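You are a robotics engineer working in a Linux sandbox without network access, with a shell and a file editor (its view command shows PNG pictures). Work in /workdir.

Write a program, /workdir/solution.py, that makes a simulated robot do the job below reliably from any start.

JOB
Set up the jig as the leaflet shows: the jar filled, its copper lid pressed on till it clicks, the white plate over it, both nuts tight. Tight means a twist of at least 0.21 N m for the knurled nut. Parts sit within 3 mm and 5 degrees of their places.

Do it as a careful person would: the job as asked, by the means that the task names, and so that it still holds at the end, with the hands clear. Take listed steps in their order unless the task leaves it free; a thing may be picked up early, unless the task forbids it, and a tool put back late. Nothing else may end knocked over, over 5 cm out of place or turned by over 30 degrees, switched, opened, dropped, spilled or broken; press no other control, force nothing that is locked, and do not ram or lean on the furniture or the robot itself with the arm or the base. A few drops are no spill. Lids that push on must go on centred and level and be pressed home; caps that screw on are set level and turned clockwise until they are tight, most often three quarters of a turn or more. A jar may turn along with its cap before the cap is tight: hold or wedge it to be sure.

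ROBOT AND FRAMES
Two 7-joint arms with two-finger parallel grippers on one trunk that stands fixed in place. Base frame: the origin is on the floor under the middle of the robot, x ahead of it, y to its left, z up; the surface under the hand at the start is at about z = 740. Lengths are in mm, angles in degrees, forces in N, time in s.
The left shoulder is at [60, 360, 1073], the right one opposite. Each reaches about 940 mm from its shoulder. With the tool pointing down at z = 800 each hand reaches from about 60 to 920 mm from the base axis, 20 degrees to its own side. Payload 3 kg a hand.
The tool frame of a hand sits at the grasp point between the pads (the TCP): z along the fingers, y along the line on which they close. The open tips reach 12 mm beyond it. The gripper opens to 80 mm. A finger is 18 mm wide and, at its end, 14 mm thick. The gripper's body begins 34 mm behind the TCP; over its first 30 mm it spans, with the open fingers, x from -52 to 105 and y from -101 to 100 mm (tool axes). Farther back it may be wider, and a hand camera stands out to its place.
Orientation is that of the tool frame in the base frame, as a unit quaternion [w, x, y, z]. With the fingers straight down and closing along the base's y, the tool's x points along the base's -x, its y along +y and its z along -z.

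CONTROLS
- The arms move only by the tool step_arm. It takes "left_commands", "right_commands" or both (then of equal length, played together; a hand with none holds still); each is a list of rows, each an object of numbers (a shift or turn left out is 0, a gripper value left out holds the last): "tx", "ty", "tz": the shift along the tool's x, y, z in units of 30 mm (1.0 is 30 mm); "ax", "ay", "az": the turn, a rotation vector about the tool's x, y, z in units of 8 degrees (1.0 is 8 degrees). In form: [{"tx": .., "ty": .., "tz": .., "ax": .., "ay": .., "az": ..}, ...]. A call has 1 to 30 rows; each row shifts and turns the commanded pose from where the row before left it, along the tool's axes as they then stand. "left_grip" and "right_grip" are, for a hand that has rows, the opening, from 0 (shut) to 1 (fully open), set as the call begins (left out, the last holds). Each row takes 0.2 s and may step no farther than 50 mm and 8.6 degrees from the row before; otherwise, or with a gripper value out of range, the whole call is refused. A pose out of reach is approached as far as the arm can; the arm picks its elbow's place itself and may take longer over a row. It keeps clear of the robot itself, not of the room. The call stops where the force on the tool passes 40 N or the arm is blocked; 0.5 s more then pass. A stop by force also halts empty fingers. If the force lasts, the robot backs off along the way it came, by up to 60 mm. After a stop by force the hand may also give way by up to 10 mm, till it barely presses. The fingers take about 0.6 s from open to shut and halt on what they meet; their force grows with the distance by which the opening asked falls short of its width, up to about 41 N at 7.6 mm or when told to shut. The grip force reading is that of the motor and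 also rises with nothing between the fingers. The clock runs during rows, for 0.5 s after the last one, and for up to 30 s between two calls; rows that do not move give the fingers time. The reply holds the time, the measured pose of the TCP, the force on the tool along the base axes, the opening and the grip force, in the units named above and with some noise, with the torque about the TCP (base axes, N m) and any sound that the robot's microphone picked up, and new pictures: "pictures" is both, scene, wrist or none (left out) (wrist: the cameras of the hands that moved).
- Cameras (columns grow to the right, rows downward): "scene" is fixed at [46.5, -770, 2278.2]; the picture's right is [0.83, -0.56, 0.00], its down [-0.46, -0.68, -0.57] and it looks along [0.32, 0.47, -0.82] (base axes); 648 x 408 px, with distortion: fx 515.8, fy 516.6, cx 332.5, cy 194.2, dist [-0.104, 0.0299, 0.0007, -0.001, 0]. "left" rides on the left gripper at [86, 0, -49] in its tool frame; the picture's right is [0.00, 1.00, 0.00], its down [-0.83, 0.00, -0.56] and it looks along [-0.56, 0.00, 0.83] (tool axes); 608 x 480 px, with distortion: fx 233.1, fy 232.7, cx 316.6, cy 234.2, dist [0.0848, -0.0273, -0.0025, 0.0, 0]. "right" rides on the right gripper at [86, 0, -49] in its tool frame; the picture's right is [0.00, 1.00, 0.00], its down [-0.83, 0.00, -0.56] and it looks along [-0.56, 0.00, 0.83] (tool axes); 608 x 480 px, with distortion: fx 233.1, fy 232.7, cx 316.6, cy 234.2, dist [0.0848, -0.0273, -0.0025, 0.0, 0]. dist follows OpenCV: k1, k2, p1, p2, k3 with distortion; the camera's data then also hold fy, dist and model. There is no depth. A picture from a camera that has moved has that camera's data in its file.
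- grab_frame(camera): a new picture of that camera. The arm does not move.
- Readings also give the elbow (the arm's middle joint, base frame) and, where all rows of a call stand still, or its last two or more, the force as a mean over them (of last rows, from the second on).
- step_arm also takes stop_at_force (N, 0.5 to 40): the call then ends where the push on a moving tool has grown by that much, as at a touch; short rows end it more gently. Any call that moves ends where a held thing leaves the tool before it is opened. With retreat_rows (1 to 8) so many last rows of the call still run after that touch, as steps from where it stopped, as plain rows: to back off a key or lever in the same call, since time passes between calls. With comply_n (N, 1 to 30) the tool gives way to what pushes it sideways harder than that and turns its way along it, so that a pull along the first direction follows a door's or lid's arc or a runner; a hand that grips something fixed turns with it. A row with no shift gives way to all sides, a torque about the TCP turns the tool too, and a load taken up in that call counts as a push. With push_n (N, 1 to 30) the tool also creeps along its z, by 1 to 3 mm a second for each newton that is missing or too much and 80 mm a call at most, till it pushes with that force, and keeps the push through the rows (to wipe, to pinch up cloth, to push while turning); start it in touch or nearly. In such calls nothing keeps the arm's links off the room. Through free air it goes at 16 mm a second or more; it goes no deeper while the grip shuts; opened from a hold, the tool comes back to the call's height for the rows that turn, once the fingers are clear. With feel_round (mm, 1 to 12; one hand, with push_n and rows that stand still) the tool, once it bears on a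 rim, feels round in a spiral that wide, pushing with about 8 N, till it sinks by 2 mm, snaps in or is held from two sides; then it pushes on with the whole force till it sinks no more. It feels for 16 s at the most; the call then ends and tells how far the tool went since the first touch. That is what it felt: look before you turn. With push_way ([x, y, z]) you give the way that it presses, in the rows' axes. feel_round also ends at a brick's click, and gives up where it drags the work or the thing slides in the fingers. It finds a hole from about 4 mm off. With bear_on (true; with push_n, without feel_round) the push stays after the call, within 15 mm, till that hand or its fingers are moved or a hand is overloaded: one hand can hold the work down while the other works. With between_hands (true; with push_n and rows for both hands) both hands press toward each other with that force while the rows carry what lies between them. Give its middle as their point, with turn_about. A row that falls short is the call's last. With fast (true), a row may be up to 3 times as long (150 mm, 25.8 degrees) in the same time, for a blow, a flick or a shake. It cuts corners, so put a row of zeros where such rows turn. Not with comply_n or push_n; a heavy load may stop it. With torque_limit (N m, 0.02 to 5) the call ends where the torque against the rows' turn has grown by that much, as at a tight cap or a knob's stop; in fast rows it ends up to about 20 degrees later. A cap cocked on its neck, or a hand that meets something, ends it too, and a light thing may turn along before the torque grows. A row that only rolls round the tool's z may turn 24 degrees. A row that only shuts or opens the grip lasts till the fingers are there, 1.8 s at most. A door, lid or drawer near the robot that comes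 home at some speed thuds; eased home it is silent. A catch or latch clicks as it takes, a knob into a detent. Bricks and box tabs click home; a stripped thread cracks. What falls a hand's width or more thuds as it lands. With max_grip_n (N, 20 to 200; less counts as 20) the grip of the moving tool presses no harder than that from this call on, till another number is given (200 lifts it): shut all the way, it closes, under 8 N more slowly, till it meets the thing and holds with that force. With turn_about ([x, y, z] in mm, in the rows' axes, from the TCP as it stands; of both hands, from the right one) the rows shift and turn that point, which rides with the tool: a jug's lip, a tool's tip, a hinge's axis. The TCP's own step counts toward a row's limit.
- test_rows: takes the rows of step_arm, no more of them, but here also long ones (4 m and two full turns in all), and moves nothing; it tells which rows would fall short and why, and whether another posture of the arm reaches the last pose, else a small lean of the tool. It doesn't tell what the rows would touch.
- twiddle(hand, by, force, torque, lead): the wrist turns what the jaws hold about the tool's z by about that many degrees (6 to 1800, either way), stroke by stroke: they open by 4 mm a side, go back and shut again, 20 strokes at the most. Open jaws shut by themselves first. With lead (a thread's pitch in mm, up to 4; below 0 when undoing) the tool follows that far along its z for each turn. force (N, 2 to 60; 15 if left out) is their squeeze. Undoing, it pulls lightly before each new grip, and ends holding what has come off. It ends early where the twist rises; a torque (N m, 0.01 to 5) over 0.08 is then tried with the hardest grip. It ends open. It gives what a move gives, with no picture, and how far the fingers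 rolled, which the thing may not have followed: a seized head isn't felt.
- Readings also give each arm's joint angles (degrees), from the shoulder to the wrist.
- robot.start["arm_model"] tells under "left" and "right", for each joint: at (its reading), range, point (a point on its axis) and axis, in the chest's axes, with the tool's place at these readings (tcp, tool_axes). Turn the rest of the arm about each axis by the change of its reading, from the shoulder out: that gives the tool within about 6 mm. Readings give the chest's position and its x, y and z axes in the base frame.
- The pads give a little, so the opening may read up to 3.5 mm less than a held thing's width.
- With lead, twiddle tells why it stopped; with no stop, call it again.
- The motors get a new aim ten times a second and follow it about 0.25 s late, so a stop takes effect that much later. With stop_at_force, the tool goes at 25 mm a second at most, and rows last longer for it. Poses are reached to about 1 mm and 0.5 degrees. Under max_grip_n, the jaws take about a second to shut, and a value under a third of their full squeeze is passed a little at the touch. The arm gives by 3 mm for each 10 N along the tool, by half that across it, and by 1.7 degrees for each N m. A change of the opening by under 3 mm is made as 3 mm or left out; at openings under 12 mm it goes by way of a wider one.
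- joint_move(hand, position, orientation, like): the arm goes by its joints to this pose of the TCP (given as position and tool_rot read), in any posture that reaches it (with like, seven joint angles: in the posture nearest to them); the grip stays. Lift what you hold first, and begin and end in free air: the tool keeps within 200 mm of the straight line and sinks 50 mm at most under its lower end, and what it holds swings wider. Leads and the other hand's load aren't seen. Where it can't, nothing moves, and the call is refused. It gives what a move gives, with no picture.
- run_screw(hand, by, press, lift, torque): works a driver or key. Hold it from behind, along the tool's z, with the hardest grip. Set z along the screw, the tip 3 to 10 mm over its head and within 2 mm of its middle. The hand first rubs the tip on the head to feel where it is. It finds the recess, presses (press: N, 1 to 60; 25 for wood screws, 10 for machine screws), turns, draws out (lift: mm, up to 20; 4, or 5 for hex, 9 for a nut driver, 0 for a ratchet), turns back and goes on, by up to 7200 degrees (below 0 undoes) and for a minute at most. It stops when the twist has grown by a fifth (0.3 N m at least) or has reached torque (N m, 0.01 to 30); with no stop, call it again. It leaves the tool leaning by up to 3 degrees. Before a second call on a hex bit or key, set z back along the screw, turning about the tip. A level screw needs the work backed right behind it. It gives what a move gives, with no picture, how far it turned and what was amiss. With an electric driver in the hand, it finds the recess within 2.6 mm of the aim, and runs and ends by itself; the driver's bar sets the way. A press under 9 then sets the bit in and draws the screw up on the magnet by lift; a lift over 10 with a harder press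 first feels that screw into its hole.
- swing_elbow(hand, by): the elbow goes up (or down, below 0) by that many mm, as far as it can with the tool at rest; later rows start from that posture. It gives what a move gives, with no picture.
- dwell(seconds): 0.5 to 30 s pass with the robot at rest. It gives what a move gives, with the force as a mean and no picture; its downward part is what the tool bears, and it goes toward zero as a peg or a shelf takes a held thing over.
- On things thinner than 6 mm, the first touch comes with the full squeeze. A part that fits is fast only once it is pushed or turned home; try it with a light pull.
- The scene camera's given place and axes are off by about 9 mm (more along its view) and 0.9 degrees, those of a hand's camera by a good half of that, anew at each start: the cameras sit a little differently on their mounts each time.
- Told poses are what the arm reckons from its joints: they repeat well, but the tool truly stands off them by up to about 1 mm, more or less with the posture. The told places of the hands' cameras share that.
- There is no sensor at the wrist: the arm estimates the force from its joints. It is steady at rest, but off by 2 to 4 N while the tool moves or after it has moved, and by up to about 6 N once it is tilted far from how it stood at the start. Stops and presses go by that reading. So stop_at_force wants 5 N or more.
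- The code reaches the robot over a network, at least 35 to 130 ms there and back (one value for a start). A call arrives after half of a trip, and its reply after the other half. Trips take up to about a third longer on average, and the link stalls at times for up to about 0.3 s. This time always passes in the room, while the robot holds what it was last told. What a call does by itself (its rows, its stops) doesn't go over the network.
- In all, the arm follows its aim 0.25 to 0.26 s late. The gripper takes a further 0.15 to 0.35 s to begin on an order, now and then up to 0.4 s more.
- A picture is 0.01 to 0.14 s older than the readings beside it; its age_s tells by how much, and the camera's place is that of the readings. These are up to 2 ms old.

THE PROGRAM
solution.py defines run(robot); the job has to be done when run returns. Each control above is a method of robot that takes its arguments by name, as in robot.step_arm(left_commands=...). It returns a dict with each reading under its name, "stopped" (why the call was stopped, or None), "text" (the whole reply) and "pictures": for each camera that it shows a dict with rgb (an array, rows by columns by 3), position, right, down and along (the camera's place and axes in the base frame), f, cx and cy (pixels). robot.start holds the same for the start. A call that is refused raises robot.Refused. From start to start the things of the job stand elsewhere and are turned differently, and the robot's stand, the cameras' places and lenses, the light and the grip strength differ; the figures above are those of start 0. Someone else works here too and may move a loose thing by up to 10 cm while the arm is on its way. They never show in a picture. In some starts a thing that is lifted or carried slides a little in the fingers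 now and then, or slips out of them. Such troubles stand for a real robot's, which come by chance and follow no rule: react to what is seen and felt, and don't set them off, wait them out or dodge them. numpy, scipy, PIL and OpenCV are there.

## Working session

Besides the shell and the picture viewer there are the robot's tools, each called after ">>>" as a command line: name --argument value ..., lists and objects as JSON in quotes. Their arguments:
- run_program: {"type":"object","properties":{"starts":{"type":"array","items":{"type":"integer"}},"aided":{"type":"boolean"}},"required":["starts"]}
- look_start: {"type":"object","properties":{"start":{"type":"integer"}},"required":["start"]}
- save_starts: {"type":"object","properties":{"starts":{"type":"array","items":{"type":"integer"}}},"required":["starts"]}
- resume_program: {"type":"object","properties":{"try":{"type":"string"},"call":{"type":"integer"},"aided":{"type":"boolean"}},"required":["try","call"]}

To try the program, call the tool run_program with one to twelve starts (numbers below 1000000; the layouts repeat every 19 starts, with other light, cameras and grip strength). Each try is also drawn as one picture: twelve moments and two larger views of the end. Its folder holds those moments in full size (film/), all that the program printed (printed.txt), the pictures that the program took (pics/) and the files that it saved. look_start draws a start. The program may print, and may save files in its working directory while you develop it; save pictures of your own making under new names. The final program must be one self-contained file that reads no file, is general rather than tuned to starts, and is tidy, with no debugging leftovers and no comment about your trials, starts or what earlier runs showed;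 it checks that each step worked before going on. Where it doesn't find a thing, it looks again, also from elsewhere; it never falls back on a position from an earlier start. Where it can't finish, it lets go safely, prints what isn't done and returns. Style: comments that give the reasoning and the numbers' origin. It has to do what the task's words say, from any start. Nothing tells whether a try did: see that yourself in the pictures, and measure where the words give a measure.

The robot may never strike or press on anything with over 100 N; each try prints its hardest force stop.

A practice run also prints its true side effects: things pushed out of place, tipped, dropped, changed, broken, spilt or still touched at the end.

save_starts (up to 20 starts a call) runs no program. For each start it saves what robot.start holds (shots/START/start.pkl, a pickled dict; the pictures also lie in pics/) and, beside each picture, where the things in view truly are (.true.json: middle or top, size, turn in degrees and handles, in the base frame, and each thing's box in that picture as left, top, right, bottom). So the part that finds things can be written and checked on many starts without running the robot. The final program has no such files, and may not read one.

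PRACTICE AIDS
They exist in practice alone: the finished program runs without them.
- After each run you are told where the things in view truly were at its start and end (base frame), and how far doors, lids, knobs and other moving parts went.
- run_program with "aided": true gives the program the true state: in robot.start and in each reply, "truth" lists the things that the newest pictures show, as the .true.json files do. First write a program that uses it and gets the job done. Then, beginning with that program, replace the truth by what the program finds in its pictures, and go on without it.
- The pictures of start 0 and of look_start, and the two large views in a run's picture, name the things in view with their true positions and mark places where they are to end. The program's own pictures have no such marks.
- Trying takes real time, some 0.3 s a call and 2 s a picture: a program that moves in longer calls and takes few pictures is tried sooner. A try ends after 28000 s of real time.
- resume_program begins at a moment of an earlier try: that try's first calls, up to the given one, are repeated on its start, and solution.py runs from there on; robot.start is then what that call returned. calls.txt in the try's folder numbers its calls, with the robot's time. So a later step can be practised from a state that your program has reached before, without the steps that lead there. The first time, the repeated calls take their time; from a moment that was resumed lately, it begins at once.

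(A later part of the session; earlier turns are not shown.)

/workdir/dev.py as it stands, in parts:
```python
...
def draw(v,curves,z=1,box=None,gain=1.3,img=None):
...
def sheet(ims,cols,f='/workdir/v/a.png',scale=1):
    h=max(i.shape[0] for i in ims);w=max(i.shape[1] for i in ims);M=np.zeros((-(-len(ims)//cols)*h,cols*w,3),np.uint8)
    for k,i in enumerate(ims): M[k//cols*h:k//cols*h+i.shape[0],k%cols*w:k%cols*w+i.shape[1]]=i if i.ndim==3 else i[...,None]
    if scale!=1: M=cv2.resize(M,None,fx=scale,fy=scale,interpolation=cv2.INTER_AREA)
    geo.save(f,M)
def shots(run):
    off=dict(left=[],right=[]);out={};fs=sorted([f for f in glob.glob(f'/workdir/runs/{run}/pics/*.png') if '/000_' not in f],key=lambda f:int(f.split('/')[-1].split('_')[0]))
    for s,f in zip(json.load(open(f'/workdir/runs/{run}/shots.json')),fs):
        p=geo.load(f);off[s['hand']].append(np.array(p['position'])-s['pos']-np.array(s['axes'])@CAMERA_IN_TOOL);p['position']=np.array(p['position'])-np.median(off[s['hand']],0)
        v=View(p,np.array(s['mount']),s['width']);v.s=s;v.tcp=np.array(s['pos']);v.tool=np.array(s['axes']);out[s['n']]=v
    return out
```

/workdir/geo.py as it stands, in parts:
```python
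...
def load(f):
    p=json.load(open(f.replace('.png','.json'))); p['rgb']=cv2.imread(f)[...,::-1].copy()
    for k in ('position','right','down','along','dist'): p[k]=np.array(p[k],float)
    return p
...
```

```bash
cd /workdir; python - <<'E'
import pickle,collections,numpy as np
C=pickle.load(open('v/fell.pkl','rb'))
d=collections.defaultdict(list)
for c in C: d[c['kind']].append((int(c['tilt']),*(c['c']-(740,50,740)).astype(int).tolist()))
for k,v in d.items(): print(k,sorted(v))
E
cat t10.py; cat t11.py | head -50; cat runs/022_start11/log.txt | sed -n '/== the right washer/,$p' | head -22 | cut -c1-200;  cat runs/022_start8/log.txt | sed -n '/== the right washer/,$p' | head -22 | cut -c1-200
```

```text
nut [(0, 10, -162, 8), (0, 117, -361, 8), (0, 133, -177, 8), (0, 210, -314, 8), (43, 102, -269, 12), (43, 171, -175, 12), (151, -15, -138, 14), (180, -166, -328, 8), (180, -166, -328, 8), (180, -92, -242, 8), (180, -92, -242, 8), (180, 58, -50, 20), (180, 159, -223, 8), (180, 208, -407, 8), (180, 254, -618, 8)]
plate [(2, -48, -111, 26), (3, -67, -52, 26), (13, -63, -107, 30), (15, -116, -168, 16), (180, -198, -89, 5)]
washer [(0, -61, -166, 4), (0, 63, -180, 4), (90, 1, -232, 12), (180, -63, -240, 4), (180, -42, -345, 4), (180, -28, -157, 4), (180, 10, -206, 4), (180, 34, -353, 4)]
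lid [(0, -151, 85, 7), (0, -90, 267, 7), (0, 8, -1, 23), (23, -113, -9, 26), (172, -98, 96, 14), (180, -155, 99, 7)]
jar [(0, 68, 201, 71), (0, 85, 185, 71), (90, 64, 409, 55), (90, 178, -178, 54), (90, 242, 286, 55), (90, 256, 276, 55), (90, 339, 249, 55)]
ring [(0, 26, -193, 9), (0, 85, -194, 9), (2, 103, -138, 24), (3, 46, -10, 23), (9, -33, -114, 19), (17, 74, -14, 28), (174, 86, 147, 16)]
spacer [(90, -130, -78, 10), (90, -108, -55, 10), (90, -108, -55, 10), (90, -94, -221, 10), (90, -54, -140, 10), (90, 20, -145, 10), (180, 46, -140, 12)]
bundle [(0, -146, 329, 55), (90, -146, 354, 21), (90, 44, 309, 22), (90, 54, 344, 22), (100, -169, 242, 31)]
from fell import *
C=cases()
def ground(p):
    p=np.asarray(p); return np.where((abs(p[...,0]-740)<78)&(abs(p[...,1]-50)<125),np.where(np.hypot(p[...,0]-740,p[...,1]-50)<54,756,752.),740.)
rng=np.random.default_rng(1)
for i in (map(int,sys.argv[1:]) if len(sys.argv)>1 else range(len(C))):
    c=C[i];V=views(c);k=c['kind'];t0=time.time()
    m=at(c['c']+rng.normal(0,SIZE[k][0]/6,3),c['c'][2]+rng.normal(0,3))
    g=Part.about(k,m,np.eye(3))
    p,col,sh=any_pose(g,views_of(g.middle,V),ground)
    t=p.tilt; tt=c['tilt']
    if k in REVERSIBLE: t=min(t,180-t); tt=min(tt,180-tt)
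    bad=np.linalg.norm(p.middle-c['c'])>2.5 or abs(t-tt)>5
    print(i,k,tt,'BAD' if bad else 'ok',p.middle-c['c'],round(t),'|',' '.join(f"{f[1].tilt:.0f}:{f[2]:.2f},{f[3]:.2f}" for f in any_pose.dbg),round(time.time()-t0,1))
from dev import *
# offline planning on true layouts
class R: start={f'{h}_{k}':v for h in('left','right') for k,v in dict(tool_rot=[0,0,1,0],position=[600,0,1100],ft_force=[0,0,0],wrist_torque=[0,0,0],gripper_width=80).items()}
class Done(Exception): pass
for s in map(int,sys.argv[1:]):
    J=Job(R()); jig=Jig(740,50,0); J.left.jig=J.right.jig=jig
    class L: points=np.zeros((0,3))
    B=J.bench=Bench(jig,L)
    for t in truth_of(s):
        k=t['name'].split()[-1]
        if k in SIZE: B.loose.append(Part(k,at(t['centre'],t['foot_top_z'][0]),spin(t['yaw']+(270 if k=='jar' else 0))))
        if k=='plate': B.rest=B.loose[-1]
    out=[]
    def fetch(kind,seats,snug=False):
        t0=time.time()
        c,found,g,seat=J.plan([p for p in B.loose if p.kind==kind],seats,snug); t1=time.time()
        if not found: out.append(f'{kind} NONE {[str(p) for p in B.loose if p.kind==kind]}'); B.loose.remove([p for p in B.loose if p.kind==kind][0]); raise Done
        B.loose.remove(found[0]); a=g.arm; a.aim,a.angles=g.on(found[1])
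        gap=dict(ring=16,jar=26,lid=22,bundle=906-seat.foot[2]).get(kind,944-seat.foot[2])
        p,ax=g.pose(*seat[1:])
        risk=lambda P:1+2*B.over_base(P,10)+np.maximum(610-P[:,0],0)/20
        W,A=low_way(g,p+gap*UP,tool_angles(ax,seat.yaw),B.cloud(),risk)
        ways.append(np.vstack([a.aim,W])-(0,0,g.offset[2]))
        out.append(f"{kind} c{c:.0f} {a.name[0]} y{g.yaw:.0f}>{seat.yaw:.0f} l{g.lean:.0f} f{seat.foot[2]-SEAT[kind]:.0f} rows{len(W)}/{np.sum(W[:,2]-g.offset[2]>800)} top{W[:,2].max()-W[-1,2]:.0f} t{t1-t0:.1f}+{time.time()-t1:.1f}")
        B.placed.append(Part(kind,at(seat.foot,SEAT[kind]),spin(90))); raise Done
    J.fetch=fetch; ways=[]; C0=B.cloud()
    for n,k,st in J.steps()[:-2]:
        try: st()
        except Done: pass
    print(s,*out,sep='\n   ')
im=np.full((560,1000,3),255,np.uint8)
px=lambda p:(int(550-p[1]),int(1030-p[0]))
for p in C0: cv2.circle(im,px(p),1,(150,150,150))
for W in ways:
    for a,b in zip(W,W[1:]): h=np.clip((b[2]-740)/200,0,1); cv2.line(im,px(a),px(b),(int(255*h),0,int(255*(1-h))),2); cv2.circle(im,px(b),3,(0,0,0))
sheet([im],1)
335 == the right washer
335 plan washer at (667, -264) tilt 0 cost 0.5 right yaw 30 lean -0 [ 0.   0.  12.8] [741.1 -45.5 911.9] 30 [0. 0. 1.]
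339 look 0 [ 668.9 -264.7  743.7] 1.0 1.0
345 look 1 [ 669.9 -264.   743.8] 0.95 0.97
347 look 2 [ 670.  -264.   744.3] 0.86 0.88
      352 ['stopped in row 1 (right hand): the force on the tool passed its limit at 40 N (the readings are from after the stop)']
352 grip 29.4 [ 670.3 -263.8  753.4] [ 0.4 -0.2 -0.5]
353 PRINT the right washer: the jaws missed the washer at (670, -264); looking again
362 survey [ 670.  -264.   744.3] ['nut at (780, -365) z748 t0', 'nut at (771, -300) z748 t0', 'washer at (659, -316) z744 t0', 'washer at (668, -265) z744 t0'] {'ring': 0, 'jar': 0, 'bundle': 0, 'lid
      TRUE [([668.0, -263.0, 744.0], 0), ([658.0, -314.0, 744.0], 0)]
362 plan washer at (668, -265) tilt 0 cost 0.5 right yaw 30 lean 0 [-0.   0.  12.8] [741.1 -45.5 911.9] 30 [0. 0. 1.]
364 look 0 [ 668.5 -264.5  744. ] 1.0 1.0
370 look 1 [ 669.4 -264.4  744.2] 1.0 1.0
372 look 2 [ 669.6 -264.3  744.6] 0.92 0.94
375 grip 23.0 [ 669.6 -263.9  753.4] [ 0.7 -1.5  3.5]
375 way 16 top 3 high rows 10
      376 ['stopped in row 5 (right hand): the held thing left the tool']
376 SLIP washer 0.0 [ 701.8 -192.6  752.4] stopped in row 5 (right hand):
377 PRINT the right washer: the washer slipped from the fingers; looking again
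386 survey [ 701.8 -192.6  756.4] ['nut at (779, -364) z748 t0', 'nut at (770, -300) z748 t0', 'washer at (659, -316) z744 t0', 'washer at (691, -245) z744 t0'] {'ring': 0, 'jar': 0, 'bundle': 0, 'lid
      TRUE [([690.0, -244.0, 744.0], 0), ([658.0, -314.0, 744.0], 0)]
386 plan washer at (691, -245) tilt 0 cost 0.5 right yaw 30 lean 0 [-0.  -0.  12.8] [741.1 -45.5 911.9] 30 [0. 0. 1.]
315 == the right washer
Traceback (most recent call last):
  File "solution.py", line 1683, in run
    job.run()
    ~~~~~~~^^
  File "solution.py", line 1641, in run
    self.attempt(name, kind, step)
    ~~~~~~~~~~~~^^^^^^^^^^^^^^^^^^
  File "solution.py", line 1631, in attempt
    return step()
  File "solution.py", line 1617, in <lambda>
    steps += [(f"the {name} {kind}", kind, lambda k=kind, s=side: self.put_on_stud(k, s)) for side, name in sides]
                                                                  ~~~~~~~~~~~~~~~~^^^^^^
  File "solution.py", line 1588, in put_on_stud
    seat = self.fetch(kind, lowest)
  File "solution.py", line 1477, in fetch
    self.relay(parts)
    ~~~~~~~~~~^^^^^^^
  File "solution.py", line 1465, in relay
    raise Failed(f"the hand cannot get at the {parts[0]}")
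<run_path>.Failed: the hand cannot get at the washer at (587, -327)
```

```bash
cd /workdir; grep -h "SLIP\|slipped" runs/*/log.txt runs/*/printed.txt 2>/dev/null | grep -o "SLIP [a-z]*\|the [a-z]* slipped" | sort | uniq -c; grep -l "lid slipped\|SLIP lid" runs/*/log.txt; grep -B3 -A3 "^      323" runs/022_start12/log.txt | cut -c1-200; du -sh runs; df -h . | tail -1
```

```text
      5 SLIP bundle
      1 SLIP nut
      1 SLIP ring
      4 SLIP spacer
      2 SLIP washer
     16 the bundle slipped
      2 the nut slipped
      2 the ring slipped
      8 the spacer slipped
      4 the washer slipped
318 plan washer at (619, -433) tilt 0 cost 4.7 right yaw 45 lean 18 [ 0.  -0.  15.1] [739.9 144.6 912.2] 45 [0. 0. 1.]
320 look 0 [ 619.2 -433.   743.9] 1.0 1.0
322 look 1 [ 619.2 -432.7  744.1] 0.81 1.0
      323 ['stopped in row 10 (right hand): the force on the tool passed its limit at 40 N (the readings are from after the stop)']
324 look 2 [ 619.4 -432.2  744.5] 0.96 1.0
326 grip 22.8 [ 619.6 -432.3  754.5] [-0.7 -0.9  2.2]
326 way 30 top 1 high rows 12
2.0G	runs
/dev/vda        252G  3.6G   78G   5% /
```

```bash
cd /workdir; cat > t12.py <<'E'
from dev import *
import re
ims=[]
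for run in sys.argv[2:]:
    S=shots(run)
    for l in open(f'runs/{run}/log.txt'):
        m=re.match(r'(\d+) confirm (\w+)',l)
        if m and m[2] in sys.argv[1].split(','):
            ns=[n for n in S if n<=int(m[1])][-2:]
            for n in ns: ims.append(draw(S[n],[],1,None,1.1))
sheet(ims[:12],4,scale=.62)
E
python t12.py bundle 022_start1 022_start7; grep -h "confirm" runs/022_start*/log.txt | sed -E 's/np\.(float32|int64)//g' | awk '{k=$3; $1=$2=$3=""; a[k]=a[k] "|" $0} END{for(k in a) print k, a[k]}' | sed 's/  */ /g' | cut -c1-1500
```

```text
jar | [-1.3 0.7 1. ] 0.5 0.61 [(0.61), (0.64)]| [-1. 3. 1.6] 0.7 0.66 [(0.7), (0.69)]| [-1.1 0.2 1.8] 0.7 0.7 [(0.65), (0.7)]| [-0.1 0.5 1.3] 0.6 0.63 [(0.55), (0.65)]| [1.3 1.2 0.7] 0.2 0.65 [(0.72), (0.67)]| [-2.2 1.5 1.9] 0.8 0.63 [(0.53), (0.6)]| [-1.6 1. 2. ] 0.6 0.65 [(0.61), (0.65)]| [-1.3 0.5 1.1] 1.1 0.56 [(0.63), (0.58)]| [-2.1 -1.3 1.1] 0.7 0.62 [(0.63), (0.62)]| [-0.2 2.3 1.2] 1.0 0.61 [(0.65), (0.66)]| [-1.8 1. 1.8] 0.5 0.6 [(0.63), (0.6)]| [-2.5 -0.2 2.4] 0.8 0.56 [(0.64), (0.62)]
spacer | [0.3 3.5 0. ] 0.8 0.38 [(0.37), (0.4)]| [ 0.1 -0.3 0.4] 0.2 0.84 [(1.0), (0.95)]| [ 1.3 1. -0.7] 1.2 0.75 [(0.96), (0.91)]| [ 2.5 -2. -1.5] 1.1 0.92 [(0.97), (0.96)]| [ 0.7 2.2 -0.1] 0.5 0.78 [(0.96), (0.96)]| [-0. -0.2 1. ] 0.8 0.94 [(0.98), (1.0)]| [ 1.7 2.6 -0.8] 0.6 0.8 [(0.97), (0.94)]| [ 0.5 -0.7 0.1] 0.4 0.79 [(0.9), (0.91)]| [ 1.4 2.2 -2.1] 0.9 0.76 [(0.96), (0.93)]| [ 0.2 -1.6 0.4] 0.5 0.82 [(1.0), (0.96)]| [ 0.9 1.8 -0.9] 0.9 0.71 [(0.98), (0.94)]| [ 0.8 -1.8 -0.8] 0.9 0.82 [(0.98), (0.91)]| [ 1. 1.1 -0.7] 0.8 0.79 [(0.97), (0.94)]| [ 0.9 -1.2 -0.7] 0.9 0.84 [(0.97), (0.96)]| [ 0.8 2.9 -1.1] 1.0 0.85 [(0.95), (0.93)]| [ 1. -1. -0.8] 1.0 0.78 [(0.98), (0.94)]| [1.1 2. 0.2] 1.0 0.81 [(0.95), (0.93)]| [ 1.6 -1.5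 -1. ] 1.1 0.85 [(0.98), (0.92)]| [ 0.7 1.4 -1.1] 0.9 0.81 [(0.97), (0.94)]| [ 0.6 -0.8 -0. ] 0.2 0.82 [(1.0), (0.92)]
nut | [-0.5 0.9 -0.1] 0.2 0.13 [(0.75), (0.6)]| [ 1.2 0.7 -1.8] 1.8 0.67 [(0.91), (0.94)]| [ 3.4 1. -1.2] 1.1 0.6 [(0.91), (0.97)]| [-1.6 0.5 -0.9] 1.4 0.79 [(0.92), (0.92)]| [-0.3 -1.7 -1.2] 1.2 0.75 [(0.92), (0.92)]| [ 0.8 1.3 -0.9] 2.2 0.83 [(0.94), (0.94)]| [ 2.8 0.1 -0.4] 0.3 0.61 [(0.9), (0.98)]| [ 1.4 -0.5 -1.8] 0.1 0.69 [(0.94), (0.94)]| [ 0.1 1. -1.4] 1.1 0.69 [(0.91), (0.88)]| [ 1.5 1.3 -2.2] 0.6 0.67 [(0.92), (0.9)]| [ 1.8 2.1 -1.5] 2.2 0.72 [(0.92), (0.93)]| [ 1.4 1.3 -2.5] 0.8 0.58 [(0.92), (0.86)]| [ 3.6 -3. -2. ] 0.5 0.63 [(0.94), (0.9)]| [ 1.4 0.8 -1.9] 2.0 0.7 [(0.95), (0.92)]| [ 2.7 0.6 -1.4] 1.3 0.64 [(0.91), (0.91)]| [-0.7 -1.1 -1.2] 0.7 0.69 [(0.89), (0.9)]| [-1.6 -1.6 -1. ] 0.5 0.62 [(0.92), (0.92)]| [ 3.2 1.2 -2. ] 1.6 0.59 [(0.97), (0.93)]| [ 1.4 1.3 -2.4] 2.5 0.73 [(0.92), (0.94)]| [-0.9 1.3 -2.6] 2.4 0.74 [(0.94), (0.89)]| [-0. -0.4 -1.5] 0.8 0.71 [(0.91), (0.91)]| [-0.9 -0.4 -1. ] 1.3 0.69 [(0.89), (0.89)]| [ 0.3 0.5 -0.9] 2.3 0.81 [(0.93), (0.94)]| [ 3.6 1.2 -0.5] 0.7 0.67 [(0.88), (0.97)]| [-3.2 -0.9 -1.5] 0.7 0.5 [(0.9), (0.91)]| [ 1.8 -0.3 0.6] 0.2 0.18 [(0.78), (0.71)]
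washer | [ 0.8 1.7 -0.9] 0.5 0.14 [(0.5), (0.37)]| [ 0.9 -1.5 0.6] 1.2 0.94 [(0.99), (0.92)]| [ 0.9 0.9 -0.3] 0.7 0.95 [(0.9), (0.9)]| [ 0.4 -1.8 0.2] 1.4 0.92 [(0.98), (0.87)]| [ 1. 1. -0.3] 1.1 0.94 [(0.97), (0.92)]| [0.4 1.2 1.1] 1.6 0.92 [(0.97), (0.96)]| [ 0.4 0.1 -0.6] 0.9 0.95 [(0.91), (0.89)]| [-0.1 -0. 0.5] 1.4 0.95 [(0.93), (0.9)]| [ 0.4 0.6 -0.6] 1.0 0.94 [(0.94), (0.89)]| [ 0.8 -0.5 0.1] 1.2 0.94 [(1.0), (0.93)]| [ 0.5 0.7 -0.5] 1.2 0.94 [(0.94), (0.92)]| [ 0.6 -0.7 0.6] 1.6 0.95 [(0.99), (0.93)]| [ 0.3 1.4 -0.8] 0.9 0.94 [(0.9), (0.86)]| [ 0.6 -0.4 -0.1] 1.5 0.94 [(0.9), (0.88)]| [0.6 0.8 0.2] 0.9 0.94 [(0.9), (0.87)]| [-0.1 -1.1 1.1] 1.2 0.95 [(0.91), (0.88)]
lid | [-0.4 0.7 -1.6] 2.2 0.62 [(-1), (1.0)]| [ 1.3 -1.1 -2.7] 1.1 0.69 [(-1), (1.0)]| [-0.5 -0.1 -0.7] 1.4 0.67 [(-1), (1.0)]| [ 0.7 0.3 -0.9] 0.6 0.68 [(-1), (1.0)]| [ 0.1 -0.2 -1.8] 2.1 0.44 [(-1), (1.0)]| [-1.3 -0.2 -1. ] 1.2 0.72 [(-1), (1.0)]| [ 1.2 -0.3 -2.3] 0.8 0.66 [(-1), (1.0)]| [-1.1 -0.2 -1.2] 0.2 0.57 [(-1), (1.0)]| [-0. -0.5 -1.8] 0.4 0.6 [(-1), (1.0)]| [-0.7 -0.2 -0.6] 0.2 0.7 [(-1), (1.0)]
plate | [-0. -1.6 -0.3] 1.0 0.7 [(-1), (-1)]| [0.4 0.2 1.2] 0.4 0.89 [(-1), (-1)]| [-0.1 -0.7 0.9] 0.8 0.71 [(-1), (-1)]| [ 0.4 -1.1 0.5] 1.0 0.73 [(-1), (-1)]| [ 0.6 1. -0.2] 0.6 0.5 [(-1), (-1)]| [ 0.3 -0.4 0.8] 0.9 0.7 [(-1), (-1)]| [ 0.1 -0.4 1.1] 0.4 0.73 [(-1), (-1)]| [0.1 0.4 0.5] 0.5 0.47 [(-1), (-1)]| [-0.1 0.1 0.5] 0.8 0.68 [(-1), (-1)]| [-0.2 -0.6 0.7] 0.8 0.61 [(-1), (-1)]
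ring | [0.2 0.3 0.7] 0.6 0.61 [(-1), (0.98)]| [-0.1 0.3 1.3] 0.7 0.66 [(-1), (1.0)]| [-0.1 -0.2 0.6] 0.3 0.72 [(-1), (0.97)]| [-0.6 0.4 0.9] 0.8 0.66 [(-1), (0.98)]| [-0. 0.5 0.9] 0.5 0.6 [(-1), (-1)]| [0.1 0.2 0.3] 0.4 0.59 [(-1), (0.98)]| [-0.8 -0.1 0.9] 0.6 0.58 [(-1), (0.95)]| [0.8 0.6 0.9] 2.2 0.72 [(-1), (1.0)]| [0.2 0.5 1. ] 0.6 0.65 [(-1), (1.0)]| [-0. 0.6 0.3] 1.1 0.65 [(-1), (0.99)]| [-0.4 0.8 1.2] 0.3 0.65 [(-1), (0.98)]| [-0.7 -0. 1.2] 0.6 0.68 [(-1), (0.99)]
bundle | [ 1.8 0.6 -0.2] 0.9 0.24 [(0.43), (0.46)]| [-2.4 -1.6 -0.4] 1.4 0.18 [(0.37), (0.42)]| [ 2.3 -1.1 0.1] 1.7 0.35 [(0.49), (0.54)]| [ 0.8 -1.8 -1.8] 2.7 0.62 [(0.33), (0.53)]| [-2.3 -0. 0.4] 1.8 0.4 [(0.47), (0.38)]| [1.4 0.4 0.1] 0.8 0.37 [(0.6), (0.56)]| [0. 4.3 0.3] 1.3 0.33 [(0.4), (0.47)]| [-7. -0.4 0.8] 2.4 0.47 [(0.44), (0.42)]| [3.7 4.2 0.4] 1.6 0.35 [(0.39), (0.61)]| [2.4 1.7 0.2] 1.6 0.32 [(0.42), (0.55)]| [-1.3 1.9 0.7] 0.7 0.36 [(0.53), (0.45)]| [ 3.9 -0.3 0.3] 1.9 0.4 [(0.47), (0.68)]| [-1.2 2.2 0.2] 1.5 0.4 [(0.43), (0.47)]| [-3.7 2.8 0.8] 1.8 0.34 [(0.46), (0.45)]| [ 2.6 -1.6 0. ] 1.1 0.3 [(0.52), (0.58)]| [ 1.7 -1.3 0.3] 1.8 0.37 [(0.46), (0.49)]| [-3.9 1.4 0.9] 1.7 0.36 [(0.45), (0.43)]| [-3.4 0.1 -0.2] 2.1 0.32 [(0.6), (0.59)]| [ 1.7 2.1 -0. ] 1.6 0.48 [(0.47), (0.45)]| [-1.4 1.7 0.6] 0.9 0.38 [(0.43), (0.4)]| [ 1.5 1.1 -0.1] 1.2 0.24 [(0.43), (0.63)]| [ 3.6 2.2 -0. ] 2.9 0.5 [(0.43), (0.41)]| [-1.3 1.5 0.6] 1.3 0.42 [(0.49), (0.4)]| [0.1 1.3 0.4] 1.0 0.24 [(0.39), (0.54)]| [-4. -0.2 0.5] 1.5 0.32 [(0.46), (0.46)]| [-1.4 0.3 0.1] 0.7 0.32 [(0.47), (0.4)]| [-0.3 2.6 0.3] 1.3 0.38 [(0.41), (0.5)]| [-1.3 0.7 0.6] 1.4 0.38 [(0.44), (0.45)]| [ 2.5 2.1 -0. ] 2.1 0.33 [(0.38), (0.42)]| [-3.9 1.3 0.5] 1.9 0.35 [(0.42), (0.4)]| [ 1.8 -0.6 0.1] 0.8 0.21 [(0.57), (0.57)]| [ 0.7 3.8 -0.5] 2.9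 0.48 [(0.48), (0.37)]| [-2.2 1.6 0.3] 1.4 0.32 [(0.41), (0.37)]| [ 1.3 -1.5 -0.2] 2.0 0.46 [(0.44), (0.56)]
```

View /workdir/v/a.png

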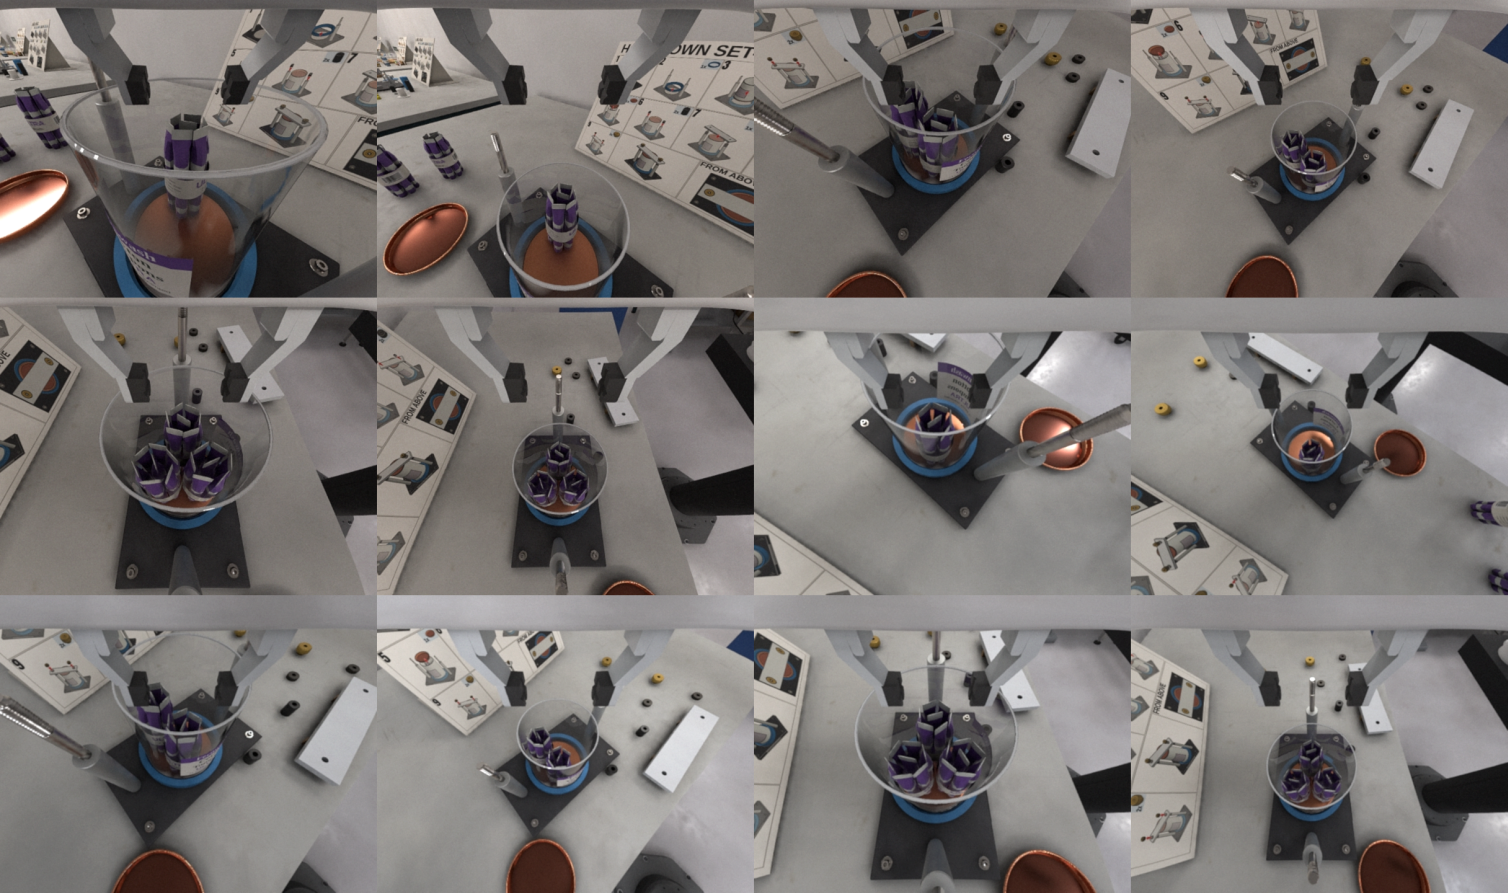

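```bash
cd /workdir; grep -B7 -A2 "confirm nut.* 0.18 " runs/022_start*/log.txt | cut -c1-330; grep -h -A12 "== tightening the right" runs/022_start5/log.txt | cut -c1-400
```

```text
runs/022_start7/log.txt-360 confirm nut [-3.2 -0.9 -1.5] 0.7 0.5 [np.float32(0.9), np.float32(0.91)]
runs/022_start7/log.txt-      TRUE [([740.0, -45.0, 929.0], 0), ([740.0, 145.0, 936.0], 0)]
runs/022_start7/log.txt-360 == tightening the left nut
runs/022_start7/log.txt-370 twiddle [740.  144.2 939.8] [-231.1   -0.8   -0.5] 45.4  ['fingers rolled: 1070.0']
runs/022_start7/log.txt-371 twiddle [739.8 144.9 938.1] [-231.7   -1.3    0.3] 44.4  ['fingers rolled: 900.0']
runs/022_start7/log.txt-372 twiddle [740.7 144.5 938.3] [-232.    -1.3    0. ] 44.0  ['fingers rolled: 720.0']
runs/022_start7/log.txt-373 twiddle [738.8 144.2 938.3] [-153.3   -0.3    0.4] 45.3 the twist at the wrist rose to the torque asked for ['fingers rolled: 819.0']
runs/022_start7/log.txt:377 confirm nut [ 1.8 -0.3  0.6] 0.2 0.18 [np.float32(0.78), np.float32(0.71)]
runs/022_start7/log.txt-      TRUE [([740.0, -45.0, 929.0], 0), ([740.0, 145.0, 929.0], 0)]
351 == tightening the right nut
359 twiddle [740.1 -44.6 938.4] [-101.    -0.5   -0. ] 44.4  ['fingers rolled: 1060.0']
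360 twiddle [739.9 -45.  935.2] [-81.6  -0.7   0.9] 44.4  ['fingers rolled: 880.0']
361 twiddle [740.2 -44.8 934.8] [39.5  1.4  0.2] 44.4  ['fingers rolled: 599.0']
362 twiddle [740.2 -45.  934.9] [4.1 1.2 0.3] 43.7 the twist at the wrist rose to the torque asked for ['fingers rolled: 36.0']
366 confirm nut [-0.  -0.4 -1.5] 0.8 0.71 [np.float32(0.91), np.float32(0.91)]
      TRUE [([740.0, -45.0, 929.0], 0), ([740.0, 145.0, 936.0], 0)]
366 == tightening the left nut
376 twiddle [739.9 145.8 938.9] [-230.1    0.3   -0. ] 45.1  ['fingers rolled: 1070.0']
377 twiddle [739.8 145.7 936.4] [-230.4   -0.    -0.5] 45.1  ['fingers rolled: 900.0']
378 twiddle [740.8 145.5 936. ] [-162.6   -0.9   -0.1] 45.3 the twist at the wrist rose to the torque asked for ['fingers rolled: 286.0']
382 confirm nut [-0.9 -0.4 -1. ] 1.3 0.69 [np.float32(0.89), np.float32(0.89)]
      TRUE [([740.0, -45.0, 929.0], 0), ([740.0, 145.0, 929.0], 0)]
```

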